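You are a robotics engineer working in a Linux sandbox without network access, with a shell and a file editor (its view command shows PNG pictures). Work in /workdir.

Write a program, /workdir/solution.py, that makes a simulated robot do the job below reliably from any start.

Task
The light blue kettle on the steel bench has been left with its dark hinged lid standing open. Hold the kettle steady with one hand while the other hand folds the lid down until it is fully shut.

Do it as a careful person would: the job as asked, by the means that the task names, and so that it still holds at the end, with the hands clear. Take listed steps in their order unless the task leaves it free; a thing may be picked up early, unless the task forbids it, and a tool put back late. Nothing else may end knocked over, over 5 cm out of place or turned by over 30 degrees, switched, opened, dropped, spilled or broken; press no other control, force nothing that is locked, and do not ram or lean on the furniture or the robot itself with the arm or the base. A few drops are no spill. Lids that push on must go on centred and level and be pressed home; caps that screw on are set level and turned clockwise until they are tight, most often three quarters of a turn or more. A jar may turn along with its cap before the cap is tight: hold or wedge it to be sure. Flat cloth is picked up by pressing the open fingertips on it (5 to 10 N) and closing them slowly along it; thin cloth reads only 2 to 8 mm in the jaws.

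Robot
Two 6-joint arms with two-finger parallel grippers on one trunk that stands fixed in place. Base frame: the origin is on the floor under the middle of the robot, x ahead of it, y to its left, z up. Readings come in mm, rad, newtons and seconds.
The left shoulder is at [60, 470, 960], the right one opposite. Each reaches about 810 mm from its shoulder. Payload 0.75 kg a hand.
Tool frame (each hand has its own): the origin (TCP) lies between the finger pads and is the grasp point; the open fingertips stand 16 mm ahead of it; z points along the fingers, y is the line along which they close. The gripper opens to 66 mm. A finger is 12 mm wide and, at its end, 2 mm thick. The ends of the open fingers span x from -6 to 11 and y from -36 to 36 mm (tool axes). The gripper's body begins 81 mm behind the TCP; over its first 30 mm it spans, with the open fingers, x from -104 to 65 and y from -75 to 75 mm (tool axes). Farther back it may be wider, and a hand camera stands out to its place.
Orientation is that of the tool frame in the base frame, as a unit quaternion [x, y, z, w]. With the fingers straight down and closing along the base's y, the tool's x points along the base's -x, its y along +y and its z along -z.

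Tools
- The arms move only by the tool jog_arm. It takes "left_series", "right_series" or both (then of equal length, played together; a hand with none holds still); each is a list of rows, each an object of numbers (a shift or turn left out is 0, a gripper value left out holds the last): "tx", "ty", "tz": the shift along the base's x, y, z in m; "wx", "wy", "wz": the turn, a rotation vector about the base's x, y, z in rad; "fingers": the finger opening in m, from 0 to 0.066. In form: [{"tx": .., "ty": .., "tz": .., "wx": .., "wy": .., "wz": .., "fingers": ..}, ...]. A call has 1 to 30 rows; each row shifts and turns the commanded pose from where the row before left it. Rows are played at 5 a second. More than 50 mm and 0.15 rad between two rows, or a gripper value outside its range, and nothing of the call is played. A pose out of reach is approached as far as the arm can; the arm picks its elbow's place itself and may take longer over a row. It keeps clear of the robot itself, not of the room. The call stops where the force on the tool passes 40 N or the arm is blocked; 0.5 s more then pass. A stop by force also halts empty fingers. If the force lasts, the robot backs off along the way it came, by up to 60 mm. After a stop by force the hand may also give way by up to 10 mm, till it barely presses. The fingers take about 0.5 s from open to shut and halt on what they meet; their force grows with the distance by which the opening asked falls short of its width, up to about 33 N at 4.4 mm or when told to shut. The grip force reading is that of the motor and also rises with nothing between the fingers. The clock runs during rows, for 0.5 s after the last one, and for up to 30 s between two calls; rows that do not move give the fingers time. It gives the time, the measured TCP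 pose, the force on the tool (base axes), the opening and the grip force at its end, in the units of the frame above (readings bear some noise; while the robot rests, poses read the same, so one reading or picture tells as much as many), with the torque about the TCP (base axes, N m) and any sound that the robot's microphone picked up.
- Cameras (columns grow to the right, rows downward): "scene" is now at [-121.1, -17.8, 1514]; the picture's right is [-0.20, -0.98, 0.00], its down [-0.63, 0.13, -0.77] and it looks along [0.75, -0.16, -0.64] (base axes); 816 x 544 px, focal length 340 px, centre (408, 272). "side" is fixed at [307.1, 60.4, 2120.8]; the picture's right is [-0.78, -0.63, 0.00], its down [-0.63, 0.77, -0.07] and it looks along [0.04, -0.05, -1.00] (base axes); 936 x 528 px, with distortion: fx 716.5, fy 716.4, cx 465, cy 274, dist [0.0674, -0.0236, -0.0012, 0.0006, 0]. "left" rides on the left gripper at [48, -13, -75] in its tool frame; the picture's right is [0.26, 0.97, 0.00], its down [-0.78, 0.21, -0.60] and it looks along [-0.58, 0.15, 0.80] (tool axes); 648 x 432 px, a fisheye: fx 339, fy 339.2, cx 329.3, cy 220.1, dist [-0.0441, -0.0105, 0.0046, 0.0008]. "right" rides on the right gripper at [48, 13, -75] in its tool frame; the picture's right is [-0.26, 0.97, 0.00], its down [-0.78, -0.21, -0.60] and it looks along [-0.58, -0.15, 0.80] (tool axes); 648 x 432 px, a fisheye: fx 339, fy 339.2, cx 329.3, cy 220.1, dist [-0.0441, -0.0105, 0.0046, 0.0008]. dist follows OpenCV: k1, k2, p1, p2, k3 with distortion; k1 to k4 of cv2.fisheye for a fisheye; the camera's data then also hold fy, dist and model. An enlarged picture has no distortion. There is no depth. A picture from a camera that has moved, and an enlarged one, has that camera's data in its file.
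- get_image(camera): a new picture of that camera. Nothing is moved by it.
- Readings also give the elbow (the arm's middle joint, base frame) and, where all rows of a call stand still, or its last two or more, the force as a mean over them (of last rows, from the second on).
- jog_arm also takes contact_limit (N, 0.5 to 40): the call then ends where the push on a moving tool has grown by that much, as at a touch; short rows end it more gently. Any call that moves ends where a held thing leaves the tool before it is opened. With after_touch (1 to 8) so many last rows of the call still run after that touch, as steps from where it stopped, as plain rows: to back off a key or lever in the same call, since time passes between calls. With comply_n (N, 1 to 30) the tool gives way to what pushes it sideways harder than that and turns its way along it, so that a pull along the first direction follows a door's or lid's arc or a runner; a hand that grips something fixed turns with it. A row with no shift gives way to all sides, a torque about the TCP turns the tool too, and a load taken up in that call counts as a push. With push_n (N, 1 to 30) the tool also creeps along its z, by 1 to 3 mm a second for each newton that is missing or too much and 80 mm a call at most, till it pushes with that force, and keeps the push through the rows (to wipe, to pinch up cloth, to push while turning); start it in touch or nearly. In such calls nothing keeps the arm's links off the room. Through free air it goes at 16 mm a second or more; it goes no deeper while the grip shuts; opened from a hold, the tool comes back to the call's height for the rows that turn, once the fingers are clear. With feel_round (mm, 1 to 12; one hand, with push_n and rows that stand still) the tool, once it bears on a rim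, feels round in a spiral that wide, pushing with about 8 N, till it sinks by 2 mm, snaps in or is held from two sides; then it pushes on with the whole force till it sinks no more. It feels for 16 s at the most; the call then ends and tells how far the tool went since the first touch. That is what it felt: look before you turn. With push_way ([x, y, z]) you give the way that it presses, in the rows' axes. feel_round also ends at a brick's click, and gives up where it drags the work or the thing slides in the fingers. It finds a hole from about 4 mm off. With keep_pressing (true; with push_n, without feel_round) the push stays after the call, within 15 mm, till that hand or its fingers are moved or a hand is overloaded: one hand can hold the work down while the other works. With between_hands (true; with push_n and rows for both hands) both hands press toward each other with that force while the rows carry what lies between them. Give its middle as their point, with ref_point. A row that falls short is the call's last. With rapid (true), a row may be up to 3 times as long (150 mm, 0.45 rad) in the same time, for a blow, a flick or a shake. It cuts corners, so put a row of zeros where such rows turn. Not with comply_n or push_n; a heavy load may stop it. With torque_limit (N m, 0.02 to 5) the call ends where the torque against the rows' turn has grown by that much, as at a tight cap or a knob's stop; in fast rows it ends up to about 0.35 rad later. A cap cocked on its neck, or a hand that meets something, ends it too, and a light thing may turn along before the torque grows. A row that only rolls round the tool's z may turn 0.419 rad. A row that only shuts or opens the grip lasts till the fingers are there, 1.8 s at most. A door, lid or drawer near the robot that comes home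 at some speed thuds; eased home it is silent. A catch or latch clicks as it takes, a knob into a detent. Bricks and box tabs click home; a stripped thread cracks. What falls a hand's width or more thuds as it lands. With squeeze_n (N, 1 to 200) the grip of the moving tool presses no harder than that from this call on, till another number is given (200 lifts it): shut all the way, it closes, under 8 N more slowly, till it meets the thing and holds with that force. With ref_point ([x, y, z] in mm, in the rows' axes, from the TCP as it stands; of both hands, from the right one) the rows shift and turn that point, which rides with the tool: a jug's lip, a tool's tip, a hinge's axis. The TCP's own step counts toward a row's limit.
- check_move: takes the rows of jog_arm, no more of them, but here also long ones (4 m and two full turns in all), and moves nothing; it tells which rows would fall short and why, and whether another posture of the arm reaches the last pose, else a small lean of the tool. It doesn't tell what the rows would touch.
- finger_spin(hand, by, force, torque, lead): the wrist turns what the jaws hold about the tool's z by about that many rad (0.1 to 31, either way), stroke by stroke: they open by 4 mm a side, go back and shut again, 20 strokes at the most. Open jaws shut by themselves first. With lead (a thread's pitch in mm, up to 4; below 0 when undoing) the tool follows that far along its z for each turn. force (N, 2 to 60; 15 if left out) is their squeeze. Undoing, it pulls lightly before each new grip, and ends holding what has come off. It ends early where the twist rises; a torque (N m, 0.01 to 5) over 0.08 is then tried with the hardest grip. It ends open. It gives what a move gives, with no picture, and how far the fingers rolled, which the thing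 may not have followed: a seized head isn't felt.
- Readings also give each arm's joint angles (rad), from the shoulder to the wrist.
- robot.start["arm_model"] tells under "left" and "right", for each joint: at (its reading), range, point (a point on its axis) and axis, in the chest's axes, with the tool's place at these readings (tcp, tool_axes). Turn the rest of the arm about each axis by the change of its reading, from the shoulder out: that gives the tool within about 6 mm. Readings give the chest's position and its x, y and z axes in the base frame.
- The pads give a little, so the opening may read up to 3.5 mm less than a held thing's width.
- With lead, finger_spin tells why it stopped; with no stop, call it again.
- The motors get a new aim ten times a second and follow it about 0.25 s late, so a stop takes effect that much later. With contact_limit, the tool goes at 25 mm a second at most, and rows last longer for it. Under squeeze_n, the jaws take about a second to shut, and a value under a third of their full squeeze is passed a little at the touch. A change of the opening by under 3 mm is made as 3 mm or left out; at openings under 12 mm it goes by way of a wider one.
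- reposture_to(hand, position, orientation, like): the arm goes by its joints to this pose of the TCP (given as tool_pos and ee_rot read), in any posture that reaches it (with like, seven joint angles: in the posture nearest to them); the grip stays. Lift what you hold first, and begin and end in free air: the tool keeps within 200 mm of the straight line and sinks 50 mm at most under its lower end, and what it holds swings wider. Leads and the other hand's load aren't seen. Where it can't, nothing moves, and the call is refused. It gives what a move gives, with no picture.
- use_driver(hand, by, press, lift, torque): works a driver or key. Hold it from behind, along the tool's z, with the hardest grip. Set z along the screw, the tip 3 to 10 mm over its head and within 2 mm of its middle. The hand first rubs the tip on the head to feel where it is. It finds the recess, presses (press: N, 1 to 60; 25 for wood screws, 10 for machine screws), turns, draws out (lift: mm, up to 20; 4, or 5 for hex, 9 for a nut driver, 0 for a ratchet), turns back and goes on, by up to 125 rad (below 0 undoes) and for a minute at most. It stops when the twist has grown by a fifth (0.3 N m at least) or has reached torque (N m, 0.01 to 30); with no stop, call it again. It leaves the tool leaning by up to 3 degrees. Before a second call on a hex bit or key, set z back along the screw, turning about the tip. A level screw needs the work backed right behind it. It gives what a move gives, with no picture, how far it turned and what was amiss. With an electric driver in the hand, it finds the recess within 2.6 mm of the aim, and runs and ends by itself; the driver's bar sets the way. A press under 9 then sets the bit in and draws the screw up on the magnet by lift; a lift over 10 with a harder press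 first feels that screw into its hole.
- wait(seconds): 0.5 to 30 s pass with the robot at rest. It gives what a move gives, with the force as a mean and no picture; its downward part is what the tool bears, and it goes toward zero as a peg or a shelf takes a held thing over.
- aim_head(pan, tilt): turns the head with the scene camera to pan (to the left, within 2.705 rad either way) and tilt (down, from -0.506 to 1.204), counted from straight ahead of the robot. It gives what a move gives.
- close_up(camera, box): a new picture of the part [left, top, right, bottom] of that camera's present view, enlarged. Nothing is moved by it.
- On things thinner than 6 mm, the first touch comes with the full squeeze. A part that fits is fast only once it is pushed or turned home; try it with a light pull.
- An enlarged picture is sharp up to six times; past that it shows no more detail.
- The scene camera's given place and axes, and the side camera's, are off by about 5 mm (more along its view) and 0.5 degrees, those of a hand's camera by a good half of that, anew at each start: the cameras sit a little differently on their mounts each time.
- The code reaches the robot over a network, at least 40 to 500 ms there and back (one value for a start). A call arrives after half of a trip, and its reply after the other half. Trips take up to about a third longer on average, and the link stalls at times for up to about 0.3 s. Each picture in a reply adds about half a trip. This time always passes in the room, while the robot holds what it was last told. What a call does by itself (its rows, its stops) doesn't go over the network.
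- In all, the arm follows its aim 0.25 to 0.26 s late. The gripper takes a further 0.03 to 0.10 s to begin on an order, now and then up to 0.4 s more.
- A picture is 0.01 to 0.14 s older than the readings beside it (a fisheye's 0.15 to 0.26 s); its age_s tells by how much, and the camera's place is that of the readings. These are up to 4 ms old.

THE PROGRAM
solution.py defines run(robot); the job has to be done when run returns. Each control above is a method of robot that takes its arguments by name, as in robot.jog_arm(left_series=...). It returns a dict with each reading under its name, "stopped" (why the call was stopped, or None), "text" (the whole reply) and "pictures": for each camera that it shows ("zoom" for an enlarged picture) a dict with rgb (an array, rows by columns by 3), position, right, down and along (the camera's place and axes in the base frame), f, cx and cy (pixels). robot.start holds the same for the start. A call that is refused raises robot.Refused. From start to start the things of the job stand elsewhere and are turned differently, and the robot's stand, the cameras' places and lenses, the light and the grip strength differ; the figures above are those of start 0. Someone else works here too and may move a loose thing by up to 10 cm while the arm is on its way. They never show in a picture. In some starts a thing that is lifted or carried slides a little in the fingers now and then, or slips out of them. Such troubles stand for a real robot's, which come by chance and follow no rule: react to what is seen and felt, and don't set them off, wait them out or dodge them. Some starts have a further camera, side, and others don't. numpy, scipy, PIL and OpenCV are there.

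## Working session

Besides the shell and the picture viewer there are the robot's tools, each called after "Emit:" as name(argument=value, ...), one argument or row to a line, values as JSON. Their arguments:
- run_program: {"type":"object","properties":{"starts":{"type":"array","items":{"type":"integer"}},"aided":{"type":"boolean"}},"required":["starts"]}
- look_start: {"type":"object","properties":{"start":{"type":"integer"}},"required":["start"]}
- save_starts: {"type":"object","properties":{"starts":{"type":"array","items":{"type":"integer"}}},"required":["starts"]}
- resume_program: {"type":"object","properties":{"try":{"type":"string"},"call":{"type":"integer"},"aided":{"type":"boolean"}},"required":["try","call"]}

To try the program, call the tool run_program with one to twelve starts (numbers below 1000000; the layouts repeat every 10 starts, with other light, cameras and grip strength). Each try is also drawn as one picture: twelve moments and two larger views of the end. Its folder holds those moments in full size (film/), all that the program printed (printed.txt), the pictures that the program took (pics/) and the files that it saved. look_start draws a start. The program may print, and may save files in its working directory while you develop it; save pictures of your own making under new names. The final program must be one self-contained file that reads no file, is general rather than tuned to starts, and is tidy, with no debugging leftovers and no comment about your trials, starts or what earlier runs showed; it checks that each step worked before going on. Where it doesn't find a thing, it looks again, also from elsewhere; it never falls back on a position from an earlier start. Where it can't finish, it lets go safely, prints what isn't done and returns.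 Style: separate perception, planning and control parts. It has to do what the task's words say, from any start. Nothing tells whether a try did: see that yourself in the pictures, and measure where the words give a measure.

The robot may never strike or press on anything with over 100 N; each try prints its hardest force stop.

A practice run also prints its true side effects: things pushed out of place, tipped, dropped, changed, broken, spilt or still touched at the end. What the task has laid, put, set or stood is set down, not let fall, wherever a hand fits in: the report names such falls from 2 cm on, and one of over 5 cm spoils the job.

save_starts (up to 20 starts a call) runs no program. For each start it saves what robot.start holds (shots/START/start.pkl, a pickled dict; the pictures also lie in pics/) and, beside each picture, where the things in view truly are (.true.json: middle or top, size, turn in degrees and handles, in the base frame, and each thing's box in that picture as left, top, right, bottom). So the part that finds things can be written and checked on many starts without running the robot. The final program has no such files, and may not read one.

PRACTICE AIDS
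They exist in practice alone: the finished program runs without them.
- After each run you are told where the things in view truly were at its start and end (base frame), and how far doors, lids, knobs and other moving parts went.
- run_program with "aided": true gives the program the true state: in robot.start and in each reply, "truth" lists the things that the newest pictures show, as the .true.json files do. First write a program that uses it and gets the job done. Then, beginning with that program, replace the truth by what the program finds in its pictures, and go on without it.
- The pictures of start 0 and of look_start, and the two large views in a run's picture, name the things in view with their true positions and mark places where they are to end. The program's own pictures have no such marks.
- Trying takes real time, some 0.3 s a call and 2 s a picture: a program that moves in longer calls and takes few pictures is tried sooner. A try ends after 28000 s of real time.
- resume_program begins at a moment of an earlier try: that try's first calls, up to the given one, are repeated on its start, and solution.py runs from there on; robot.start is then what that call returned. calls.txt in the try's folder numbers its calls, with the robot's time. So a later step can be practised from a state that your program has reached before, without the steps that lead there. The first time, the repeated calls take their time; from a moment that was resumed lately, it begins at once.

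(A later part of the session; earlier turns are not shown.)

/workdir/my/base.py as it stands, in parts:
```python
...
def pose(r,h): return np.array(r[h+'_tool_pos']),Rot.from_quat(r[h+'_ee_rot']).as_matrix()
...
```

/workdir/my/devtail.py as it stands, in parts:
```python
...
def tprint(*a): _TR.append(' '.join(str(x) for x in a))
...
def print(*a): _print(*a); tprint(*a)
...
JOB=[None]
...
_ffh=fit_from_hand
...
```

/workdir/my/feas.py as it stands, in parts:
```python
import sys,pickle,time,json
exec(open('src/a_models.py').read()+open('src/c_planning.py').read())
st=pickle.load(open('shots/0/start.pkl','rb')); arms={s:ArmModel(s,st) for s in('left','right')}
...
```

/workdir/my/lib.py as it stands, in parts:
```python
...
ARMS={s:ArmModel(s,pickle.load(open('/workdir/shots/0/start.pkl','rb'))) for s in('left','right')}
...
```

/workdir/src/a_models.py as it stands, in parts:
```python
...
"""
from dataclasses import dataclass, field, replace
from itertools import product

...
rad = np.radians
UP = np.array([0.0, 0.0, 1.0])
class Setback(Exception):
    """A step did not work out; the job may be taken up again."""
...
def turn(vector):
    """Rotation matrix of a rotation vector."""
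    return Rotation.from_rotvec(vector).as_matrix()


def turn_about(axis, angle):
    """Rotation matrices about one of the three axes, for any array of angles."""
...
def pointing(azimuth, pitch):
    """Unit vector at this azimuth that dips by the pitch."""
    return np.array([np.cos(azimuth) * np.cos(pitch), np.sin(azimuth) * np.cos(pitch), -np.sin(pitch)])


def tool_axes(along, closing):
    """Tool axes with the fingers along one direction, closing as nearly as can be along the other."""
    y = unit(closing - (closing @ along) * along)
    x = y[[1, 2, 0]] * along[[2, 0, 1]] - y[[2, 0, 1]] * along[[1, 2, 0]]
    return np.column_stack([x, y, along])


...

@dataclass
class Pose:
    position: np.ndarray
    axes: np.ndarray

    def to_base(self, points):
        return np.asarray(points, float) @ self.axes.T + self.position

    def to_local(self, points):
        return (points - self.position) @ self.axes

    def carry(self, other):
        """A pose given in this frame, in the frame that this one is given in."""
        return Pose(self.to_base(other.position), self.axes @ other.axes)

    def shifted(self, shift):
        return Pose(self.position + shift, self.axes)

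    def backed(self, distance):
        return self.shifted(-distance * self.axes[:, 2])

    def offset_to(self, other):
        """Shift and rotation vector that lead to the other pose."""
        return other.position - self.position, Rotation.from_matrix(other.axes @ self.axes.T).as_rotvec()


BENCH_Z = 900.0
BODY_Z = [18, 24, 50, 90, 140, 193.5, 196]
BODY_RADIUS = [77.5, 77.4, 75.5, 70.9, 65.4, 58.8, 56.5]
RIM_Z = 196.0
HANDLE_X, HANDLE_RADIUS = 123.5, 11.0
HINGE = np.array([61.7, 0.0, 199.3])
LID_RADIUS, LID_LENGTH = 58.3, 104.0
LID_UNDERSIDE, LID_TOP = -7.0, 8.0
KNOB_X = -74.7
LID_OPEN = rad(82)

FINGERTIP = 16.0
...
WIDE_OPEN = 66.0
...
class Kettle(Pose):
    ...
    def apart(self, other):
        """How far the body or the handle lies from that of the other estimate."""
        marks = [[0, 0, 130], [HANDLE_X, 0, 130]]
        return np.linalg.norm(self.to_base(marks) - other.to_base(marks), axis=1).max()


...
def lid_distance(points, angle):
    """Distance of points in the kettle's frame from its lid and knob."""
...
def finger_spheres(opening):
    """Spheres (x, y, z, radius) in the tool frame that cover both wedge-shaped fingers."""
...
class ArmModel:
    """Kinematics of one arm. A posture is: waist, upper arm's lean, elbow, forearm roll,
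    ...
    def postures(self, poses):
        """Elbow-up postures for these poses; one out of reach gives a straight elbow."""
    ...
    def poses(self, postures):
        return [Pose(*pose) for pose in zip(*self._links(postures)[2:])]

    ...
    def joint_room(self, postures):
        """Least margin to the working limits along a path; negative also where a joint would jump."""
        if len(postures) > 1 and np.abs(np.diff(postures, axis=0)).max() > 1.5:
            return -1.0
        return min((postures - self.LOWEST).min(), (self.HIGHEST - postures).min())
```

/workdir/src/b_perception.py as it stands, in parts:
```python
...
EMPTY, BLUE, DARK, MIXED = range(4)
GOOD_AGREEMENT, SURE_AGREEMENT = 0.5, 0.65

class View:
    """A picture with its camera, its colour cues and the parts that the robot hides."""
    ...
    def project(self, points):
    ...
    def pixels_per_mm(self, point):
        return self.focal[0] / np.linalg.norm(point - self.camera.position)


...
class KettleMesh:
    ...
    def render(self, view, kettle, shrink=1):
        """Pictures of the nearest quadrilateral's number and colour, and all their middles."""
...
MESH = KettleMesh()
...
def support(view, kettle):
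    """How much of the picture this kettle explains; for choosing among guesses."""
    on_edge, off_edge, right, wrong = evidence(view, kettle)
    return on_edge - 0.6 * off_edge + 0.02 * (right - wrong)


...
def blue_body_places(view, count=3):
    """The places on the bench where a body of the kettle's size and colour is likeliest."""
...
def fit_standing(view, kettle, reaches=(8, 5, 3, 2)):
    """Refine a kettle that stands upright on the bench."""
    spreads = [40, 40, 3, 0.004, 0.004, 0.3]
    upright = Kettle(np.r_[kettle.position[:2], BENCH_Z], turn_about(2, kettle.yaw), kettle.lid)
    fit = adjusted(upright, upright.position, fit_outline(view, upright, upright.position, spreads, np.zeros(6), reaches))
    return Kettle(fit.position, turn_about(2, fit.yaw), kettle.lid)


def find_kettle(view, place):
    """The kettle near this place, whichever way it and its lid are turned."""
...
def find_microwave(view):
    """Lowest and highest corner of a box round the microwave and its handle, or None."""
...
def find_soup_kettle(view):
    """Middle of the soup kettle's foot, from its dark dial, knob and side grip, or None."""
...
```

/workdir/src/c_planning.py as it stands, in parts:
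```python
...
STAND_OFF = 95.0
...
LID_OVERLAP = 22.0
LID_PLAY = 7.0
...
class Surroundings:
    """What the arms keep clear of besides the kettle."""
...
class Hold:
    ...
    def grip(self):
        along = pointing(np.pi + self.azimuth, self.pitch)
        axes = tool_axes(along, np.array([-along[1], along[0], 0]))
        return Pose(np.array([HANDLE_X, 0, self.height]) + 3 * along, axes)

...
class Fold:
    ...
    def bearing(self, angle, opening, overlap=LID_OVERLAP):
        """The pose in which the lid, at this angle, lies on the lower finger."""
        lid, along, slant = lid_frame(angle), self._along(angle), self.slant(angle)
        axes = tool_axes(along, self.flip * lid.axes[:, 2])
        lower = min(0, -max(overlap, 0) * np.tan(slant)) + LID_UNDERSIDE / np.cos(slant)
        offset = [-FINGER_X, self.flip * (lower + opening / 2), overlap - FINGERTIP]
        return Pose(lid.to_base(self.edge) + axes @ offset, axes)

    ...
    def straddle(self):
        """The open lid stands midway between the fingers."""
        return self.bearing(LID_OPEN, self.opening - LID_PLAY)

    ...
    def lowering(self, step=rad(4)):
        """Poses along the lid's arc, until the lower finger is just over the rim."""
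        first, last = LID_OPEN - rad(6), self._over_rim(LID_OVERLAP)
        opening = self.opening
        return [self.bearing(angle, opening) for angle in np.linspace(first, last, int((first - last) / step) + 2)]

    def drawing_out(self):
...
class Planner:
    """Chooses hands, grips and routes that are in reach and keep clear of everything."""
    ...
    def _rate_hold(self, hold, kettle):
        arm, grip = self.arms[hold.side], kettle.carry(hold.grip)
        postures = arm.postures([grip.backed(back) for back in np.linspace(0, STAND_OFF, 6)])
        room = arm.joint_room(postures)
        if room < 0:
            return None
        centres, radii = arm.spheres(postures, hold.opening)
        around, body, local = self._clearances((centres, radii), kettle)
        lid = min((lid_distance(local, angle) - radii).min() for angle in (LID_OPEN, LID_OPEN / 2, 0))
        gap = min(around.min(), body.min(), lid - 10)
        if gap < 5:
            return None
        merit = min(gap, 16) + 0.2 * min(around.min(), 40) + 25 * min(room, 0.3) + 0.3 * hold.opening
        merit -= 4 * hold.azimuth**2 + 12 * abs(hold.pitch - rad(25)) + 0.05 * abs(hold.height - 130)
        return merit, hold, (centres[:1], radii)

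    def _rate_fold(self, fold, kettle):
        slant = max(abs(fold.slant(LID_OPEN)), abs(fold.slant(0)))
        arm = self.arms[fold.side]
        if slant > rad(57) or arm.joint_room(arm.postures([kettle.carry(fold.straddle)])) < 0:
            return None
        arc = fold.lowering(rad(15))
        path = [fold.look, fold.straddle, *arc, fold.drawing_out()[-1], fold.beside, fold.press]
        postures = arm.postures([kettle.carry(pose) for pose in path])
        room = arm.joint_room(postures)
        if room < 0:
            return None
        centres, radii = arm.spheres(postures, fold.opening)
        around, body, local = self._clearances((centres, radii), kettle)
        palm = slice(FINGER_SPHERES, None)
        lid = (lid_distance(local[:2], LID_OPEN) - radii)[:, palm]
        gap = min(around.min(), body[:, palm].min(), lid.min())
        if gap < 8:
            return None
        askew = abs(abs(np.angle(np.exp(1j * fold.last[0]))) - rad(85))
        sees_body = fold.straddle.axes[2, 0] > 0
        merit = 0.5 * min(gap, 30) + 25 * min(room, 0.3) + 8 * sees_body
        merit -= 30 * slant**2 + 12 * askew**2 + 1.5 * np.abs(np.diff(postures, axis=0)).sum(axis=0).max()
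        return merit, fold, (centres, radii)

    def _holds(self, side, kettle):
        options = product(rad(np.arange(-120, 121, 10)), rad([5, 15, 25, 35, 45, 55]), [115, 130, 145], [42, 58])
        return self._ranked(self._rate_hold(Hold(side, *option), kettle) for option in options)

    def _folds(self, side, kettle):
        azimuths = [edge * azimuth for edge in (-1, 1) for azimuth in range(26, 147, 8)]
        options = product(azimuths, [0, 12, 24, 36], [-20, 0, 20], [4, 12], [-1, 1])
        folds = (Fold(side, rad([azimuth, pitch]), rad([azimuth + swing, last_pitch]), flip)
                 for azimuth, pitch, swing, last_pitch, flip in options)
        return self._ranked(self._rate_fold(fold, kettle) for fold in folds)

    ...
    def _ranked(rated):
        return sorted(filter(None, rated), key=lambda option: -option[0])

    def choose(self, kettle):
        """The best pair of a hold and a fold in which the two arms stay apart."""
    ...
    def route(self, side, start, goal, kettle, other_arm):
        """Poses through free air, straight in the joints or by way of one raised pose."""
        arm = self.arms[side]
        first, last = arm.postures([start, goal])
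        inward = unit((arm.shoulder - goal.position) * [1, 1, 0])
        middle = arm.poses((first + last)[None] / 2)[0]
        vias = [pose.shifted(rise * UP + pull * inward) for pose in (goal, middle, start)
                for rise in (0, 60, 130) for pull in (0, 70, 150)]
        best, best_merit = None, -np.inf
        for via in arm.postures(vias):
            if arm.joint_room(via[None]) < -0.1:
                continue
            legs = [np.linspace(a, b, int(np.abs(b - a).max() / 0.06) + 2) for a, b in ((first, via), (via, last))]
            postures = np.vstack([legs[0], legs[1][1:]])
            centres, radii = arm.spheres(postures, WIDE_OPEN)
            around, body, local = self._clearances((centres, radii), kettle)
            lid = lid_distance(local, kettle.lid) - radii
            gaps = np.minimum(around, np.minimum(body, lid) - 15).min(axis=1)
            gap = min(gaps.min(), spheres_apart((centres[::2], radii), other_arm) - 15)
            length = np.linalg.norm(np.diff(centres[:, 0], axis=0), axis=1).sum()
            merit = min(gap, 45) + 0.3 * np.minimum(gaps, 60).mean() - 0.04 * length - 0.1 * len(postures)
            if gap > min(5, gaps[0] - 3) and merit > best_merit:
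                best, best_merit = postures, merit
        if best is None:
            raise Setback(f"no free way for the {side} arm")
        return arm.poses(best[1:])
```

```bash
cd /workdir; cat src/d_control.py; cat my/devtail.py
```

```text
# ======================================================================================
# Control
# ======================================================================================

SIDES = ("left", "right")
GOOD_AGREEMENT = 0.35
MOVED = 14.0
ATTEMPTS = 2


class Link:
    """The robot, with its newest readings and the clicks that it has heard."""

    def __init__(self, robot):
        self.robot, self.readings, self.clicks = robot, robot.start, 0

    def call(self, control, **arguments):
        try:
            reply = getattr(self.robot, control)(**arguments)
        except self.robot.Refused as refusal:
            raise Setback(f"{control} was refused: {refusal}") from refusal
        self.clicks += sum("heard" in line and "click" in line for line in reply["text"].splitlines())
        if "left_tool_pos" in reply:
            self.readings = reply
        return reply


class Hand:
    """Moves one hand to true poses, allowing for the error that its camera has shown."""

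    def __init__(self, link, arm):
        self.link, self.arm, self.side = link, arm, arm.side
        self.error = np.zeros(6)
        self.home = self.reading
        self.way_out = []

    @property
    def reading(self):
        readings = self.link.readings
        return Pose(np.array(readings[f"{self.side}_tool_pos"], float),
                    Rotation.from_quat(readings[f"{self.side}_ee_rot"]).as_matrix())

    @property
    def width(self):
        return self.link.readings[f"{self.side}_grip_width"]

    def spheres(self):
        return self.arm.spheres(self.arm.postures([self.reading]), self.width)

    def aim(self, pose):
        """The reading at which the hand truly has this pose."""
        return Pose(pose.position + self.error[:3], turn(self.error[3:]) @ pose.axes)

    def _play(self, rows, **options):
        for first in range(0, len(rows), 30):
            reply = self.link.call("jog_arm", **{f"{self.side}_series": rows[first:first + 30]}, **options)
            if reply["stopped"]:
                raise Setback(f"the {self.side} arm stopped: {reply['stopped']}")

    def follow(self, readings, step):
        """Go through these poses, given as readings, in rows of at most `step` mm."""
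        rows = []
        for start, end in zip([self.reading] + readings, readings):
            shift, rotation = start.offset_to(end)
            count = int(max(np.linalg.norm(shift) / step, np.linalg.norm(rotation) / 0.11)) + 1
            rows += [dict(zip(("tx", "ty", "tz", "wx", "wy", "wz"), (np.r_[shift / 1000, rotation] / count).tolist()))] * count
        self._play(rows)

    def move(self, poses, step=12.0, within=2.0):
        """Go through these true poses and make good what friction leaves of the last one."""
        aims = [self.aim(pose) for pose in poses]
        self.follow(aims, step)
        for _ in range(3):
            shift, rotation = self.reading.offset_to(aims[-1])
            if np.linalg.norm(shift) < within and np.linalg.norm(rotation) < 0.02 * within:
                return
            self.follow([Pose(aims[-1].position - 0.25 * shift, aims[-1].axes)], step)
        miss = np.linalg.norm(self.reading.position - aims[-1].position)
        if miss > within + 10:
            raise Setback(f"the {self.side} hand stays {miss:.0f} mm from its aim")

    def set_opening(self, opening, step=66.0, squeeze=200):
        """Bring the fingers to this opening, by at most `step` mm a row and with at most `squeeze` N."""
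        count = int(abs(opening - self.width) / step) + 1
        widths = np.clip(np.linspace(self.width, opening, count + 1)[1:], 0, WIDE_OPEN)
        self._play([{"fingers": width / 1000} for width in widths.tolist()] + [{}], squeeze_n=squeeze)


class Eyes:
    """Takes the pictures and asks the perception part what they show."""

    HEAD_AIMS = [(0.0, 0.68), (0.35, 0.8), (-0.35, 0.8), (0.0, 0.95)]

    def __init__(self, link, hands):
        self.link, self.hands = link, hands
        self.scene = None

    def _view(self, control, name, **arguments):
        picture = self.link.call(control, **arguments)["pictures"][name]
        centres, radii = zip(*(hand.spheres() for hand in self.hands.values()))
        return View(picture, (np.concatenate(centres, axis=1)[0], np.concatenate(radii)))

    def _close_up(self, place):
        middle = place + 150 * UP
        half = 200 * self.scene.pixels_per_mm(middle) * np.array([1.5, 1])
        centre = np.clip(self.scene.project(middle), half, self.scene.shape[::-1] - half)
        return self._view("close_up", "zoom", camera="scene", box=np.r_[centre - half, centre + half].astype(int).tolist())

    def search(self):
        """Find the kettle, turning the head elsewhere if it is not seen."""
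        for pan, tilt in self.HEAD_AIMS:
            self.link.call("aim_head", pan=pan, tilt=tilt)
            self.scene = self._view("get_image", "scene", camera="scene")
            for place in blue_body_places(self.scene):
                view = self._close_up(place)
                kettle = find_kettle(view, place)
                if agreement(view, kettle) > GOOD_AGREEMENT:
                    return kettle
        raise Setback("the kettle is not to be seen")

    def surroundings(self, kettle):
        """The microwave and the soup kettle; if one is not seen, its side of the bench's back is barred."""
        around, back = Surroundings(), kettle.position[0] + 130
        microwave, soup_kettle = find_microwave(self.scene), find_soup_kettle(self.scene)
        around.boxes.append(microwave or (np.array([back, -900, 0]), np.array([2000, kettle.position[1], 1200])))
        if soup_kettle is None:
            around.boxes.append((np.array([back, kettle.position[1] + 150, 0]), np.array([2000, 900, 1250])))
        else:
            around.drums.append((soup_kettle, 175, BENCH_Z + 330))
        return around

    def has_moved(self, kettle):
        """Whether the head camera shows that the kettle is no longer where it was."""
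        view = self._close_up(kettle.position)
        _, colours, _ = MESH.render(view, kettle)
        body = colours == BLUE
        if (body * view.clear).sum() < 0.3 * body.sum():
            return False
        now = fit_standing(view, kettle)
        return now.apart(kettle) > MOVED or agreement(view, now) < 0.6 * GOOD_AGREEMENT

    def calibrate(self, hand, kettle, rough=False):
        """Update the hand's error from its picture of the kettle; whether the picture was good for that."""
        view = self._view("get_image", hand.side, camera=hand.side)
        error, fit = fit_from_hand(view, kettle, hand.reading.position, hand.error, rough)
        good = fit > GOOD_AGREEMENT and np.linalg.norm((error - hand.error)[:3]) < (45 if rough else 25)
        if good:
            hand.error = error
        return good

    def lid_is_open(self, kettle):
        view = self._close_up(kettle.position)
        opened, shut = (support(view, fit_standing(view, replace(kettle, lid=lid))) for lid in (LID_OPEN, 0.0))
        return opened > shut


class Job:
    """The steps of the job, each checked before the next."""

    def __init__(self, robot):
        self.link = Link(robot)
        self.hands = {side: Hand(self.link, ArmModel(side, robot.start)) for side in SIDES}
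        self.eyes = Eyes(self.link, self.hands)
        self.kettle = self.planner = self.holder = None

    def attempt(self):
        self.kettle = self.eyes.search()
        arms = {side: hand.arm for side, hand in self.hands.items()}
        self.planner = Planner(arms, self.eyes.surroundings(self.kettle))
        hold, fold = self.planner.choose(self.kettle)
        self._take_handle(self.hands[hold.side], hold)
        hand = self.hands[fold.side]
        self._come_to(hand, fold.look, WIDE_OPEN)
        if self.kettle.lid > 0:
            self._lower_lid(hand, fold)
        self._press_lid(hand, fold)

    def _placed(self, *poses):
        return [self.kettle.carry(pose) for pose in poses]

    def _check_place(self):
        if self.eyes.has_moved(self.kettle):
            raise Setback("the kettle has been moved")

    def _check_hold(self):
        if not 2 * HANDLE_RADIUS - 6 < self.holder.width < 2 * HANDLE_RADIUS + 9:
            raise Setback(f"the handle is not in the fingers (opening {self.holder.width:.0f} mm)")

    def _route(self, hand, goal):
        other = self.hands[SIDES[hand.side == "left"]]
        return self.planner.route(hand.side, hand.reading, goal, self.kettle, other.spheres())

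    def _come_to(self, hand, look, opening):
        """Bring a hand to its stand-off pose, watching the kettle, and let it take its bearings."""
        look, = self._placed(look)
        route = self._route(hand, look)
        for part in (route[:-12], route[-12:-5], route[-5:]):
            if part:
                hand.follow(part, 35)
                self._check_place()
        if abs(hand.width - opening) > 3:
            hand.set_opening(opening)
        if not self.eyes.calibrate(hand, self.kettle, rough=True):
            hand.move([look.backed(25).shifted(10 * UP)], within=6)
            if not self.eyes.calibrate(hand, self.kettle, rough=True):
                raise Setback(f"the {hand.side} hand's camera does not show the kettle as expected")

    def _close_in(self, hand, goal):
        """Advance along the fingers from the stand-off pose, looking again on the way and at the end."""
        goal, = self._placed(goal)
        hand.way_out = [goal.backed(STAND_OFF)]
        for back, within in ((48, 4), (0, 2)):
            hand.move([goal.backed(back)], within=within)
            if not self.eyes.calibrate(hand, self.kettle):
                self._check_place()
        if np.linalg.norm(hand.reading.position - hand.aim(goal).position) > 2.5:
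            hand.move([goal])

    def _take_handle(self, hand, hold):
        self._come_to(hand, hold.look, HOLD_OPENING)
        self._close_in(hand, hold.grip)
        self.holder = hand
        hand.set_opening(0, step=6)
        self._check_hold()

    def _lower_lid(self, hand, fold):
        self._close_in(hand, fold.straddle)
        self._check_hold()
        arc = self._placed(*fold.lowering())
        hand.move(arc[:1], step=4, within=4)
        hand.set_opening(fold.opening, step=12, squeeze=5)
        hand.way_out = [arc[len(arc) // 2].backed(STAND_OFF)]
        hand.move(arc[1:-3], step=7)
        drawing_out = self._placed(*fold.drawing_out())
        hand.way_out = drawing_out[-1:] + self._placed(fold.beside)
        hand.move(arc[-3:] + drawing_out, step=3.5, within=6)
        self.kettle.lid = 0.0

    def _press_lid(self, hand, fold):
        beside, press = self._placed(fold.beside, fold.press)
        hand.move([beside], within=6)
        hand.way_out = [beside, beside.backed(45)]
        hand.set_opening(0)
        for depth in (3, 7, 12):
            self._check_hold()
            hand.move([press.shifted(18 * UP)])
            hand.follow([hand.aim(press.shifted(-depth * UP))], 4)
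            hand.move([press.shifted(18 * UP), beside], within=8)
            if self.link.clicks:
                break
        if self.eyes.lid_is_open(self.kettle):
            self.kettle.lid = LID_OPEN
            raise Setback("the lid still stands open")

    def withdraw(self):
        """Take the hand off the lid, then let go of the handle, and bring both hands home."""
        for hand in sorted(self.hands.values(), key=lambda hand: hand is self.holder):
            try:
                if hand is self.holder:
                    hand.set_opening(HOLD_OPENING, step=10)
                    self.holder = None
                if hand.way_out:
                    hand.move(hand.way_out, within=10)
                    hand.way_out = []
                if np.linalg.norm(hand.reading.position - hand.home.position) > 25:
                    hand.follow(self._route(hand, hand.home), 35)
            except Setback as setback:
                print(f"While withdrawing: {setback}.")
            hand.error = np.zeros(6)


def run(robot):
    job = Job(robot)
    for _ in range(ATTEMPTS):
        try:
            job.attempt()
            job.withdraw()
            if job.eyes.search().lid > 0:
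                raise Setback("the lid still stands open")
            print("Done: the lid is shut and the hands are clear.")
            return
        except Setback as setback:
            print(f"Setback: {setback}.")
            job.withdraw()
    print("Not done: the kettle's lid could not be folded shut.")


# ---------------- development wrapper (not part of the final program) ----------------
import pickle as _pickle
_run = run
_LOG = []
_TR=[]
def tprint(*a): _TR.append(' '.join(str(x) for x in a))
_print=print
def print(*a): _print(*a); tprint(*a)
def _true(r):
    T={x['name']:x for x in (r.get('truth') or [])}
    return T
class _Proxy:
    def __init__(s, robot):
        s._r=robot; s.start=robot.start; s.Refused=robot.Refused; s.n=0; s.last=robot.start; s.T=_true(robot.start)
    def __getattr__(s, name):
        def call(**a):
            r=getattr(s._r,name)(**a); s.n+=1
            if 'left_tool_pos' in r: s.last=r
            s.T.update(_true(r))
            heard=[l for l in r['text'].splitlines() if 'heard' in l]
            if heard or r.get('stopped'): print(f'  #{s.n} {name}',heard,r.get('stopped'))
            if r.get('pictures'): _LOG.append(dict(n=s.n,pics=r['pictures'],r={k:v for k,v in s.last.items() if k not in('pictures','truth')},T=dict(s.T)))
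            if TRACE and name=='jog_arm':
                side='left' if 'left_series' in a else 'right'
                q=s._r.close_up(camera='scene',box=[250,120,570,400]) if TRACE>1 and JOB[0].holder is not None else r; s.n+=q is not r
                s.T.update(_true(q)); heard=[l for l in q['text'].splitlines() if 'heard' in l and q is not r]
                if heard: r['text']+='\n'+'\n'.join(heard)
                tprint(f"  #{s.n} t{r['time_s']} {side[0]} rows{len(a[side+'_series'])} p{np.round(r[side+'_tool_pos']).astype(int)} w{r[side+'_grip_width']} F{np.round(r[side+'_wrist_force']).astype(int)} lid {s.T.get('kettle lid',{}).get('now')} k{s.T.get('kettle',{}).get('centre')},{s.T.get('kettle',{}).get('yaw')}",*heard)
            return r
        return call
JOB=[None]
_init=Job.__init__
def _i(s,r): _init(s,r); JOB[0]=s
Job.__init__=_i
_ffh=fit_from_hand
def fit_from_hand(view,expected,tcp,known,rough):
    e,a=_ffh(view,expected,tcp,known,rough); tprint(f'  handfit #{JOB[0].link.robot.n} {e[:3].round(1)} {np.degrees(e[3:]).round(1)} a={a:.2f}')
    _LOG[-1].update(expected=(expected.position,expected.axes,expected.lid),known=known,error=e,rough=rough); return e,a
_choose=Planner.choose
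def _c(s,k):
    h,f=_choose(s,k); tprint(f"  kettle {k.position.round()} {np.degrees(k.yaw):.0f} lid {np.degrees(k.lid):.0f} | {h.side[0]} az{np.degrees(h.azimuth):.0f} p{np.degrees(h.pitch):.0f} | fold {np.degrees(f.first).round()} {np.degrees(f.last).round()} up {f.straddle.axes[2,0]>0} w{f.opening:.0f} | mw {[b[0].round().tolist() for b in s.surroundings.boxes]} soup {[d[0].round().tolist() for d in s.surroundings.drums]}"); return h,f
Planner.choose=_c
def run(robot):
    try: _run(_Proxy(robot))
    finally: _pickle.dump(_LOG,open('log.pkl','wb')); open('trace.txt','w').write('\n'.join(_TR)+'\n')
```

```bash
cd /workdir; cat my/feasmap.py; cat my/lib.py; cat my/t_scene.py; ls runs; ls runs/008* | head -30
```

```text
import sys; sys.path.insert(0,'/workdir/my')
from lib import *
def room(dx,dy): return Surroundings([(np.array([594+dx,-508+dy,900.]),np.array([934+dx,-48+dy,1175.]))],[(np.array([713+dx,340+dy,900.]),175,1230)])
if __name__=='__main__':
  yaws=range(-180,180,20); print(' '*26,' '.join(f'{y:4d}' for y in yaws))
  for dx,dy,cx,cy in ((0,0,380,-70),(0,0,380,40),(0,0,465,-80),(0,0,465,40),(50,0,510,-70),(50,150,510,30),(0,0,420,-170),(0,0,420,140)):
    P=Planner(ARMS,room(dx,dy)); out=[]; t=time.time()
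    for y in yaws:
        k=Kettle(np.array([cx-30*np.cos(rad(y)),cy-30*np.sin(rad(y)),900]),turn_about(2,rad(y)))
        try: h,f=P.choose(k); out.append(f'{h.side[0]}{type(h).__name__[0]}{type(f).__name__[0]} ')
        except Setback:
            out.append(''.join((s[0].upper() if P._holds(s,k) else '-') for s in('left','right'))+''.join((s[0] if P._folds(s,k) else '-') for s in('left','right')))
    print(f'{dx:3d} {dy:4d} {cx:4d} {cy:5d} {(time.time()-t)/18:4.1f}s ',' '.join(out),flush=True)
import sys,pickle,time,json,glob
exec(''.join(open(f).read() for f in sorted(glob.glob('/workdir/src/[abc]_*.py'))))
def true_kettle(things):
    T={x['name']:x for x in things}; k=T['kettle']; y=rad(k['yaw'])
    return Kettle(np.array([k['centre'][0]-30*np.cos(y),k['centre'][1]-30*np.sin(y),900]),turn_about(2,y),rad(T.get('kettle lid',{'now':82})['now']))
def soft_zoom(pic,c,half=190):
    v=View(pic); u=v.project(c); h=half*v.pixels_per_mm(c); k=272/h
    M=np.array([[k,0,408-k*u[0]],[0,k,272-k*u[1]]]); z=dict(pic); z['rgb']=cv2.warpAffine(pic['rgb'],M,(816,544),flags=cv2.INTER_CUBIC)
    z['f']=pic['f']*k; z['cx']=408+k*(pic['cx']-u[0]); z['cy']=272+k*(pic['cy']-u[1]); return z
def overlay(pic,view,k):
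    _,L,_=MESH.render(view,k); im=pic['rgb'].copy(); im[(L!=np.roll(L,1,0))|(L!=np.roll(L,1,1))]=(255,0,0)
    c=view.clear; im[(c!=np.roll(c,1,0))|(c!=np.roll(c,1,1))]=(255,255,0); return im
def hand_pose(r,s): return Pose(np.array(r[s+'_tool_pos']),Rotation.from_quat(r[s+'_ee_rot']).as_matrix())
def robot_spheres(r,arms):
    S=[a.spheres(a.postures([hand_pose(r,s)]),r[s+'_grip_width']) for s,a in arms.items()]
    return np.vstack([s[0][0] for s in S]),np.concatenate([s[1] for s in S])
ARMS={s:ArmModel(s,pickle.load(open('/workdir/shots/0/start.pkl','rb'))) for s in('left','right')}
def wrap(a): return (a+np.pi)%(2*np.pi)-np.pi
exec(open('/workdir/my/lib.py').read())
for s in range(20):
    d=pickle.load(open(f'shots/{s}/start.pkl','rb')); th=json.load(open(f'shots/{s}/pics/000_scene.true.json'))['things']; T=true_kettle(th); t=time.time()
    off=np.array([x for x in th if 'board' in x['name']][0]['centre'])-[380,-350,904]
    pic=d['pictures']['scene']; v=View(pic,robot_spheres(d,ARMS)); p=blue_body_places(v)[0]
    z=View(soft_zoom(pic,p+[0,0,150])); k=find_kettle(z,p); a=agreement(z,k); ev=support(z,replace(k,lid=LID_OPEN))-support(z,replace(k,lid=0)); m=find_microwave(v); sk=find_soup_kettle(v)
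    print(s,f'yaw {np.degrees(wrap(k.yaw-T.yaw)):.1f} lid {np.degrees(k.lid):.0f} a {a:.2f} ev {ev:.0f}',m and (m[0]-off-[594,-508,900])[:2],sk is not None and (sk-off-[713,340,900])[:2],f'{time.time()-t:.1f}s')
002_start0
002_start2
002_start4
003_start7
004_start2
005_start2
006_start4
007_start4
007_start7
008_start10
008_start11
008_start12
008_start13
008_start15
008_start16
008_start17
008_start18
008_start19
runs/008_start10:
calls.txt
film
film.png
log.pkl
pics
printed.txt
solution.py
trace.txt

runs/008_start11:
calls.txt
film
film.png
log.pkl
pics
printed.txt
solution.py
trace.txt

runs/008_start12:
calls.txt
film
film.png
log.pkl
pics
printed.txt
solution.py
trace.txt
```

```bash
cd /workdir; python3 - <<'EOF'
import re
p='src/c_planning.py'; s=open(p).read()
a=s.index('@dataclass\nclass Hold:'); b=s.index('@dataclass\nclass Fold:')
s=s[:a]+'''@dataclass
class Hold:
    """A grip on the kettle, in the kettle's frame, with what speaks for it wherever the kettle stands."""
    side: str
    grip: Pose
    opening: float
    widths: tuple
    squeeze: float
    merit: float

    @property
    def look(self):
        return self.grip.backed(STAND_OFF)


def level_pinch(point, azimuth, pitch, depth):
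    """The pose with the TCP `depth` past the point and the fingers closing level."""
    along = pointing(azimuth, pitch)
    return Pose(np.array(point) + depth * along, tool_axes(along, np.array([-along[1], along[0], 0])))


def handle_holds(side):
    """Grips on the upright part of the handle."""
    options = product(rad(np.arange(-120, 121, 10)), rad([5, 15, 25, 35, 45, 55]), [115, 130, 145], [42, 58])
    for azimuth, pitch, height, opening in options:
        merit = 0.3 * opening - 4 * azimuth**2 - 12 * abs(pitch - rad(25)) - 0.05 * abs(height - 130)
        yield Hold(side, level_pinch([HANDLE_X, 0, height], np.pi + azimuth, pitch, 3), opening, (16, 31), 200, merit)


def spout_holds(side):
    """Light grips on the spout, for a kettle whose handle is out of reach."""
    for azimuth, pitch in product(rad([-10, 0, 10]), rad([5, 15, 25, 35, 45, 55])):
        merit = -40 - 100 * azimuth**2 - 12 * abs(pitch - rad(25))
        yield Hold(side, level_pinch([-66, 0, 189], azimuth, pitch, -FINGERTIP), WIDE_OPEN, (10, 50), 6, merit)


'''+s[b:]
s=s.replace('''        merit = min(gap, 16) + 0.2 * min(around.min(), 40) + 25 * min(room, 0.3) + 0.3 * hold.opening
        merit -= 4 * hold.azimuth**2 + 12 * abs(hold.pitch - rad(25)) + 0.05 * abs(hold.height - 130)
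''','''        merit = hold.merit + min(gap, 16) + 0.2 * min(around.min(), 40) + 25 * min(room, 0.3)
''')
s=s.replace('''        options = product(rad(np.arange(-120, 121, 10)), rad([5, 15, 25, 35, 45, 55]), [115, 130, 145], [42, 58])
        return self._ranked(self._rate_hold(Hold(side, *option), kettle) for option in options)
''','''        return self._ranked(self._rate_hold(hold, kettle) for hold in (*handle_holds(side), *spout_holds(side)))
''')
s=s.replace('''        slant = max(abs(fold.slant(LID_OPEN)), abs(fold.slant(0)))
        arm = self.arms[fold.side]
        if slant > rad(57) or arm.joint_room(arm.postures([kettle.carry(fold.straddle)])) < 0:
            return None
''','''        arm = self.arms[fold.side]
        if fold.opening > WIDE_OPEN - 4 or arm.joint_room(arm.postures([kettle.carry(fold.straddle)])) < 0:
            return None
        fingers = finger_spheres(WIDE_OPEN)
        if (lid_distance(fold.straddle.to_base(fingers[:, :3]), LID_OPEN) - fingers[:, 3]).min() < 5:
            return None
''')
s=s.replace('''        merit -= 30 * slant**2 + 12 * askew**2''','''        merit -= 30 * fold.steepest**2 + 12 * askew**2''')
s=s.replace('''    @property
    def opening(self):
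        """Just wide enough for the lid never to be clamped."""
        slant = max(abs(self.slant(angle)) for angle in (LID_OPEN, LID_OPEN / 2, 0))
        return LID_OVERLAP * np.tan(slant) + (LID_TOP - LID_UNDERSIDE) / np.cos(slant) + LID_PLAY
''','''    @cached_property
    def steepest(self):
        return max(abs(self.slant(angle)) for angle in (LID_OPEN, LID_OPEN / 2, 0))

    @property
    def opening(self):
        """Just wide enough for the lid never to be clamped."""
        return LID_OVERLAP * np.tan(self.steepest) + (LID_TOP - LID_UNDERSIDE) / np.cos(self.steepest) + LID_PLAY
''')
s=s.replace('''        opening = self.opening
        return [self.bearing(angle, opening) for angle in np.linspace(first, last, int((first - last) / step) + 2)]
''','''        return [self.bearing(angle, self.opening) for angle in np.linspace(first, last, int((first - last) / step) + 2)]
''')
s=s.replace('''            lid = lid_distance(local, kettle.lid) - radii
''','''            lid = np.minimum(lid_distance(local, LID_OPEN), lid_distance(local, 0)) - radii
''')
open(p,'w').write(s)
p='src/a_models.py'; s=open(p).read()
s=s.replace("from itertools import product","from functools import cached_property\nfrom itertools import product")
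open(p,'w').write(s)
EOF
cat > my/feasmap.py <<'EOF'
import sys; sys.path.insert(0,'/workdir/my')
from lib import *
def room(dx,dy): return Surroundings([(np.array([594+dx,-508+dy,900.]),np.array([934+dx,-48+dy,1175.]))],[(np.array([713+dx,340+dy,900.]),175,1230)])
if __name__=='__main__':
  yaws=list(range(-180,-60,30))+list(range(-60,61,15))+list(range(90,180,30)); print(' '*26,' '.join(f'{y:5d}' for y in yaws))
  for dx,dy,cx,cy in ((0,0,380,-70),(0,0,380,40),(0,0,465,-80),(0,0,465,40),(50,0,510,-70),(50,150,510,30),(0,0,420,-170),(0,0,420,140)):
    P=Planner(ARMS,room(dx,dy)); out=[]; t=time.time()
    for y in yaws:
        k=Kettle(np.array([cx-30*np.cos(rad(y)),cy-30*np.sin(rad(y)),900]),turn_about(2,rad(y)))
        try: h,f=P.choose(k); out.append(f'{h.side[0]}{"S" if h.squeeze<50 else "H" if h.opening>50 else "h"}{np.degrees(f.steepest):02.0f} ')
        except Setback:
            out.append(''.join((s[0].upper() if P._holds(s,k) else '-') for s in('left','right'))+''.join((s[0] if P._folds(s,k) else '-') for s in('left','right'))+' ')
    print(f'{dx:3d} {dy:4d} {cx:4d} {cy:5d} {(time.time()-t)/18:4.1f}s ',' '.join(out),flush=True)
EOF
export OMP_NUM_THREADS=1; python3 my/feasmap.py
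```

```text
                            -180  -150  -120   -90   -60   -45   -30   -15     0    15    30    45    60    90   120   150
  0    0  380   -70  1.8s  lH05  rH24  rH04  rH16  rH40  rH32  rH14  rH08  rH04  lH04  lH06  lH21  lH16  lH04  lH04  lH12 
  0    0  380    40  1.9s  lH05  rH12  rH04  rH04  rH21  rH31  rH14  rH06  rH04  lH04  lH14  lH32  lH32  lH06  lH04  lH12 
  0    0  465   -80  1.5s  rH08  rH12  rH04  rH16  lS14  rH47  rH32  rh21  rS16  lh12  lH26  lH32  lH16  lH04  lH12  lH05 
  0    0  465    40  1.7s  lH16  rH12  rH12  rH04  rH24  rH40  rH36  rH20  lS04  lH14  lH36  lH49  lH40  lH08  lH04  lH12 
 50    0  510   -70  1.4s  lH13  rH06  rH12  rH24  lS14  lS16  rH40  rH24  rS08  lh14  lH29  lH32  lH16  lH04  lH16  lH05 
 50  150  510    30  1.4s  rH08  rH05  rH08  rH04  rH24  rH47  rH32  rH16  rS04  lH24  lH40  rS24  lH40  lH08  lH12  lH05 
  0    0  420  -170  1.4s  lH07  rH16  rH12  rH40  lS14  lS16  rH40  rH24  rH12  lH06  lH18  lH18  lH12  lH04  lH08  lH05 
  0    0  420   140  1.5s  rH18  rH14  rH12  rH04  rH12  rH21  rH31  rH14  lS04  lH16  lH32  rS16  rS12  lH32  lH04  lH24 
```

```bash
cd /workdir; python3 - <<'EOF'
p='src/b_perception.py'; s=open(p).read()
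s=s.replace('''def fit_from_hand(''','''def lid_angle(view, kettle):
    """Which of a few angles of the lid, set closest near the shut one, the picture shows."""
    guesses = [fit_standing(view, replace(kettle, lid=lid)) for lid in (*rad([0, 3, 6, 12, 25, 50]), LID_OPEN)]
    return max(guesses, key=lambda guess: support(view, guess)).lid


def fit_from_hand(''')
s=s.replace("GOOD_AGREEMENT, SURE_AGREEMENT = 0.5, 0.65","POOR_AGREEMENT, GOOD_AGREEMENT, SURE_AGREEMENT = 0.25, 0.5, 0.65")
open(p,'w').write(s)
EOF
cat > src/d_control.py <<'EOF'
# ======================================================================================
# Control
# ======================================================================================

SIDES = ("left", "right")
ROW_KEYS = ("tx", "ty", "tz", "wx", "wy", "wz")
ROWS_PER_CALL = 30
FULL_SQUEEZE = 200
MOVED = 14.0
ATTEMPTS = 6


class Link:
    """The robot, with its newest readings and whether it has heard the lid's catch."""

    def __init__(self, robot):
        self.robot, self.readings, self.clicked = robot, robot.start, False

    def call(self, control, **arguments):
        try:
            reply = getattr(self.robot, control)(**arguments)
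        except self.robot.Refused as refusal:
            raise Setback(f"{control} was refused: {refusal}") from refusal
        self.clicked |= any("heard" in line and "click" in line for line in reply["text"].splitlines())
        if "left_tool_pos" in reply:
            self.readings = reply
        return reply


class Hand:
    """Moves one hand to true poses, allowing for the error that its camera has shown."""

    def __init__(self, link, arm):
        self.link, self.arm, self.side = link, arm, arm.side
        self.error = np.zeros(6)
        self.home = self.reading
        self.way_out = []

    @property
    def reading(self):
        readings = self.link.readings
        return Pose(np.array(readings[f"{self.side}_tool_pos"], float),
                    Rotation.from_quat(readings[f"{self.side}_ee_rot"]).as_matrix())

    @property
    def width(self):
        return self.link.readings[f"{self.side}_grip_width"]

    def spheres(self):
        return self.arm.spheres(self.arm.postures([self.reading]), self.width)

    def aim(self, pose):
        """The reading at which the hand truly has this pose."""
        return Pose(pose.position + self.error[:3], turn(self.error[3:]) @ pose.axes)

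    def miss(self, pose):
        return np.linalg.norm(self.aim(pose).position - self.reading.position)

    def _play(self, rows, **options):
        for first in range(0, len(rows), ROWS_PER_CALL):
            reply = self.link.call("jog_arm", **{f"{self.side}_series": rows[first:first + ROWS_PER_CALL]}, **options)
            if reply["stopped"]:
                raise Setback(f"the {self.side} arm stopped: {reply['stopped']}")

    def follow(self, readings, step):
        """Go through these poses, given as readings, in rows of at most `step` mm."""
        rows = []
        for start, end in zip([self.reading] + readings, readings):
            shift, rotation = start.offset_to(end)
            count = int(max(np.linalg.norm(shift) / step, np.linalg.norm(rotation) / 0.11)) + 1
            rows += [dict(zip(ROW_KEYS, (np.r_[shift / 1000, rotation] / count).tolist()))] * count
        self._play(rows)

    def move(self, poses, step=12.0, within=2.5):
        """Go through these true poses and make good what friction leaves of the last one."""
        aims = [self.aim(pose) for pose in poses]
        self.follow(aims, step)
        for _ in range(3):
            shift, rotation = self.reading.offset_to(aims[-1])
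            if np.linalg.norm(shift) < within and np.linalg.norm(rotation) < 0.02 * within:
                return
            self.follow([aims[-1].shifted(-0.25 * shift)], step)
        if self.miss(poses[-1]) > within + 10:
            raise Setback(f"the {self.side} hand stays {self.miss(poses[-1]):.0f} mm from its aim")

    def set_opening(self, opening, step=WIDE_OPEN, squeeze=FULL_SQUEEZE):
        """Bring the fingers to this opening, by at most `step` mm a row and with at most `squeeze` N."""
        count = int(abs(opening - self.width) / step) + 1
        widths = np.clip(np.linspace(self.width, opening, count + 1)[1:], 0, WIDE_OPEN)
        self._play([{"fingers": width / 1000} for width in widths.tolist()] + [{}], squeeze_n=squeeze)


class Eyes:
    """Takes the pictures and asks the perception part what they show."""

    HEAD_AIMS = [(0.0, 0.68), (0.35, 0.8), (-0.35, 0.8), (0.0, 0.95)]

    def __init__(self, link, hands):
        self.link, self.hands = link, hands
        self.scene = None

    def _view(self, control, name, **arguments):
        picture = self.link.call(control, **arguments)["pictures"][name]
        centres, radii = zip(*(hand.spheres() for hand in self.hands.values()))
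        return View(picture, (np.concatenate(centres, axis=1)[0], np.concatenate(radii)))

    def _close_up(self, place):
        middle = place + 150 * UP
        half = 200 * self.scene.pixels_per_mm(middle) * np.array([1.5, 1])
        centre = np.clip(self.scene.project(middle), half, self.scene.shape[::-1] - half)
        box = np.r_[centre - half, centre + half].astype(int).tolist()
        return self._view("close_up", "zoom", camera="scene", box=box)

    def search(self):
        """Find the kettle, turning the head elsewhere if it is not plainly seen."""
        sightings = []
        for pan, tilt in self.HEAD_AIMS:
            self.link.call("aim_head", pan=pan, tilt=tilt)
            self.scene = self._view("get_image", "scene", camera="scene")
            for place in blue_body_places(self.scene):
                view = self._close_up(place)
                kettle = find_kettle(view, place)
                fit = agreement(view, kettle)
                seen_before = any(kettle.apart(other) < MOVED for other in sightings)
                if fit > (POOR_AGREEMENT if seen_before else GOOD_AGREEMENT):
                    return kettle
                if fit > POOR_AGREEMENT:
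                    sightings.append(kettle)
        raise Setback("the kettle is not to be seen")

    def surroundings(self, kettle):
        """The microwave and the soup kettle; if one is not seen, its side of the bench's back is barred."""
        around, back = Surroundings(), kettle.position[0] + 130
        microwave, soup_kettle = find_microwave(self.scene), find_soup_kettle(self.scene)
        around.boxes.append(microwave or (np.array([back, -900, 0]), np.array([2000, kettle.position[1], 1200])))
        if soup_kettle is None:
            around.boxes.append((np.array([back, kettle.position[1] + 150, 0]), np.array([2000, 900, 1250])))
        else:
            around.drums.append((soup_kettle, 175, BENCH_Z + 330))
        return around

    def has_moved(self, kettle):
        """Whether the head camera shows that the kettle is no longer where it was."""
        view = self._close_up(kettle.position)
        body = MESH.render(view, kettle)[1] == BLUE
        if (body * view.clear).sum() < 0.3 * body.sum():
            return False
        now = fit_standing(view, kettle)
        return now.apart(kettle) > MOVED or agreement(view, now) < POOR_AGREEMENT

    def lid_angle(self, kettle):
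        return lid_angle(self._close_up(kettle.position), kettle)

    def hand_error(self, hand, kettle):
        """The hand's error as its own picture of the kettle shows it, and the picture's agreement."""
        view = self._view("get_image", hand.side, camera=hand.side)
        return fit_from_hand(view, kettle, hand.reading.position, hand.error)


class Job:
    """The steps of the job, each checked before the next."""

    def __init__(self, robot):
        self.link = Link(robot)
        self.hands = {side: Hand(self.link, ArmModel(side, robot.start)) for side in SIDES}
        self.eyes = Eyes(self.link, self.hands)
        self.kettle = self.planner = self.hold = None
        self.lid_touched = False

    def attempt(self):
        self.kettle = self.eyes.search()
        if not (self.lid_touched or self.link.clicked):
            self.kettle.lid = LID_OPEN
        arms = {side: hand.arm for side, hand in self.hands.items()}
        self.planner = Planner(arms, self.eyes.surroundings(self.kettle))
        hold, fold = self.planner.choose(self.kettle)
        self._take_hold(self.hands[hold.side], hold)
        hand = self.hands[fold.side]
        self._come_to(hand, fold.look, WIDE_OPEN)
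        if self.kettle.lid > 0:
            self._lower_lid(hand, fold)
        self._press_lid(hand, fold)

    def is_done(self):
        """Whether the head camera, with the hands away, shows the lid shut."""
        try:
            return (self.lid_touched or self.link.clicked) and self._lid_is_shut(self.eyes.search())
        except Setback:
            return False

    def withdraw(self):
        """Take the one hand off the lid, then let go of the kettle, and bring both hands home."""
        for hand in sorted(self.hands.values(), key=self._is_holding):
            for step in (self._let_go, self._go_home):
                for _ in range(3):
                    try:
                        step(hand)
                        break
                    except Setback as setback:
                        print(f"While withdrawing: {setback}.")
            hand.error = np.zeros(6)

    def _placed(self, *poses):
        return [self.kettle.carry(pose) for pose in poses]

    def _is_holding(self, hand):
        return self.hold is not None and self.hold.side == hand.side

    def _lid_is_shut(self, kettle):
        return self.eyes.lid_angle(kettle) <= (rad(6) if self.link.clicked else 0)

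    def _check_place(self):
        if self.eyes.has_moved(self.kettle):
            raise Setback("the kettle has been moved")

    def _check_hold(self):
        least, most = self.hold.widths
        width = self.hands[self.hold.side].width
        if not least < width < most:
            raise Setback(f"the kettle is not in the fingers (opening {width:.0f} mm)")

    def _route(self, hand, goal):
        other = self.hands[SIDES[hand.side == "left"]]
        return self.planner.route(hand.side, hand.reading, goal, self.kettle, other.spheres())

    def _come_to(self, hand, look, opening):
        """Bring a hand to its stand-off pose, watching the kettle, and let it take its bearings."""
        look, = self._placed(look)
        route = self._route(hand, look)
        for part in (route[:-15], route[-15:-10], route[-10:-6], route[-6:-3], route[-3:]):
            if part:
                hand.follow(part, 35)
                self._check_place()
        if abs(hand.width - opening) > 3:
            hand.set_opening(opening)
        self._take_bearings(hand, look)

    def _take_bearings(self, hand, look):
        """Find the hand's error from one plain picture, or from two poorer ones that agree."""
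        errors = []
        for other_look in (None, look.backed(25).shifted(10 * UP), look.backed(-15), look.shifted(25 * UP)):
            if other_look:
                hand.move([other_look], within=6)
            error, fit = self.eyes.hand_error(hand, self.kettle)
            seen_before = any(np.linalg.norm(error[:3] - other[:3]) < 6 for other in errors)
            if fit > (POOR_AGREEMENT if seen_before else GOOD_AGREEMENT) and np.linalg.norm(error[:3]) < 55:
                hand.error = error
                return
            errors.append(error)
            self._check_place()
        raise Setback(f"the {hand.side} hand's camera does not show the kettle as expected")

    def _close_in(self, hand, goal):
        """Advance along the fingers from the stand-off pose, looking again on the way and at the end."""
        goal, = self._placed(goal)
        hand.way_out = [goal.backed(STAND_OFF)]
        for back, within in ((48, 4), (0, 2.5)):
            hand.move([goal.backed(back)], within=within)
            error, fit = self.eyes.hand_error(hand, self.kettle)
            strayed = np.linalg.norm(error[:3] - hand.error[:3]) > 20
            if fit > GOOD_AGREEMENT and not strayed:
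                hand.error = error
            elif fit > GOOD_AGREEMENT or (back and fit < POOR_AGREEMENT):
                raise Setback(f"the {hand.side} hand's camera has lost the kettle")
            else:
                self._check_place()
        if hand.miss(goal) > 3:
            hand.move([goal])

    def _take_hold(self, hand, hold):
        self._come_to(hand, hold.look, hold.opening)
        self._close_in(hand, hold.grip)
        self.hold = hold
        hand.set_opening(0, step=6, squeeze=hold.squeeze)
        self._check_hold()

    def _lower_lid(self, hand, fold):
        """Take the lid's edge loosely between the fingers, lower it and draw the fingers from under it."""
        self._close_in(hand, fold.straddle)
        self._check_hold()
        if self.link.clicked and self._lid_is_shut(self.kettle):
            raise Setback("the lid has come down before it was taken")
        self.lid_touched = True
        arc, drawing_out = self._placed(*fold.lowering()), self._placed(*fold.drawing_out())
        hand.move(arc[:1], step=4, within=4)
        hand.set_opening(fold.opening, step=12, squeeze=5)
        hand.way_out = [arc[len(arc) // 2].backed(STAND_OFF)]
        hand.move(arc[1:-3], step=7)
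        hand.way_out = drawing_out[-1:] + self._placed(fold.beside)
        hand.move(arc[-3:] + drawing_out, step=3.5, within=6)
        self.kettle.lid = 0.0

    def _press_lid(self, hand, fold):
        """Press on the lid with the shut fingers, deeper each time until its catch has been heard."""
        beside, press = self._placed(fold.beside, fold.press)
        hand.move([beside], within=6)
        hand.way_out = [beside, beside.backed(45)]
        if self.eyes.lid_angle(self.kettle) > rad(25):
            self.kettle.lid = LID_OPEN
            raise Setback("the lid still stands open")
        hand.set_opening(0)
        for depth in (3, 7, 12):
            self._check_hold()
            hand.move([press.shifted(18 * UP)])
            hand.follow([hand.aim(press.shifted(-depth * UP))], 4)
            hand.move([press.shifted(18 * UP), beside], within=8)
            if self.link.clicked:
                break

    def _let_go(self, hand):
        if self._is_holding(hand):
            hand.set_opening(self.hold.opening, step=10)
            self.hold = None
        way_out, hand.way_out = hand.way_out, hand.way_out[-1:]
        if way_out:
            hand.move(way_out, within=10)
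        hand.way_out = []

    def _go_home(self, hand):
        if np.linalg.norm(hand.reading.position - hand.home.position) > 40:
            if self.hold is None and self.eyes.has_moved(self.kettle):
                with suppress(Setback):
                    self.kettle = self.eyes.search()
            hand.follow(self._route(hand, hand.home), 35)


def run(robot):
    job = Job(robot)
    for _ in range(ATTEMPTS):
        try:
            job.attempt()
        except Setback as setback:
            print(f"Setback: {setback}.")
        finally:
            job.withdraw()
        if job.is_done():
            print("Done: the lid is shut and the hands are clear.")
            return
    print("Not done: the kettle's lid could not be folded shut.")
EOF
sed -i 's/^from dataclasses import/from contextlib import suppress\nfrom dataclasses import/' src/a_models.py
python3 - <<'EOF'
p='/workdir/my/devtail.py'; s=open(p).read()
s=s.replace("JOB[0].holder is not None","JOB[0].hold is not None")
s=s.replace("def fit_from_hand(view,expected,tcp,known,rough):\n    e,a=_ffh(view,expected,tcp,known,rough)","def fit_from_hand(view,expected,tcp,known):\n    e,a=_ffh(view,expected,tcp,known)")
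s=s.replace(",error=e,rough=rough)",",error=e)")
s=s.replace("{h.side[0]} az{np.degrees(h.azimuth):.0f} p{np.degrees(h.pitch):.0f} |","{h.side[0]} along{h.grip.axes[:,2].round(2)} at{h.grip.position.round()} o{h.opening} |")
s=s.replace("def run(robot):","""_la=lid_angle
def lid_angle(v,k):
    a=_la(v,k); tprint(f'  lid_angle #{JOB[0].link.robot.n} {np.degrees(a):.0f}'); return a
_ag=agreement
def agreement(v,k):
    a=_ag(v,k)
    if v.fisheye is None: tprint(f'  scene #{JOB[0].link.robot.n} a={a:.2f} {k.position.round()} {np.degrees(k.yaw):.0f} apart {k.apart(JOB[0].kettle) if JOB[0].kettle else 0:.1f}')
    return a
def run(robot):""")
open(p,'w').write(s)
EOF
grep -n "rough" my/*.py | head
```

```text
(no output)
```

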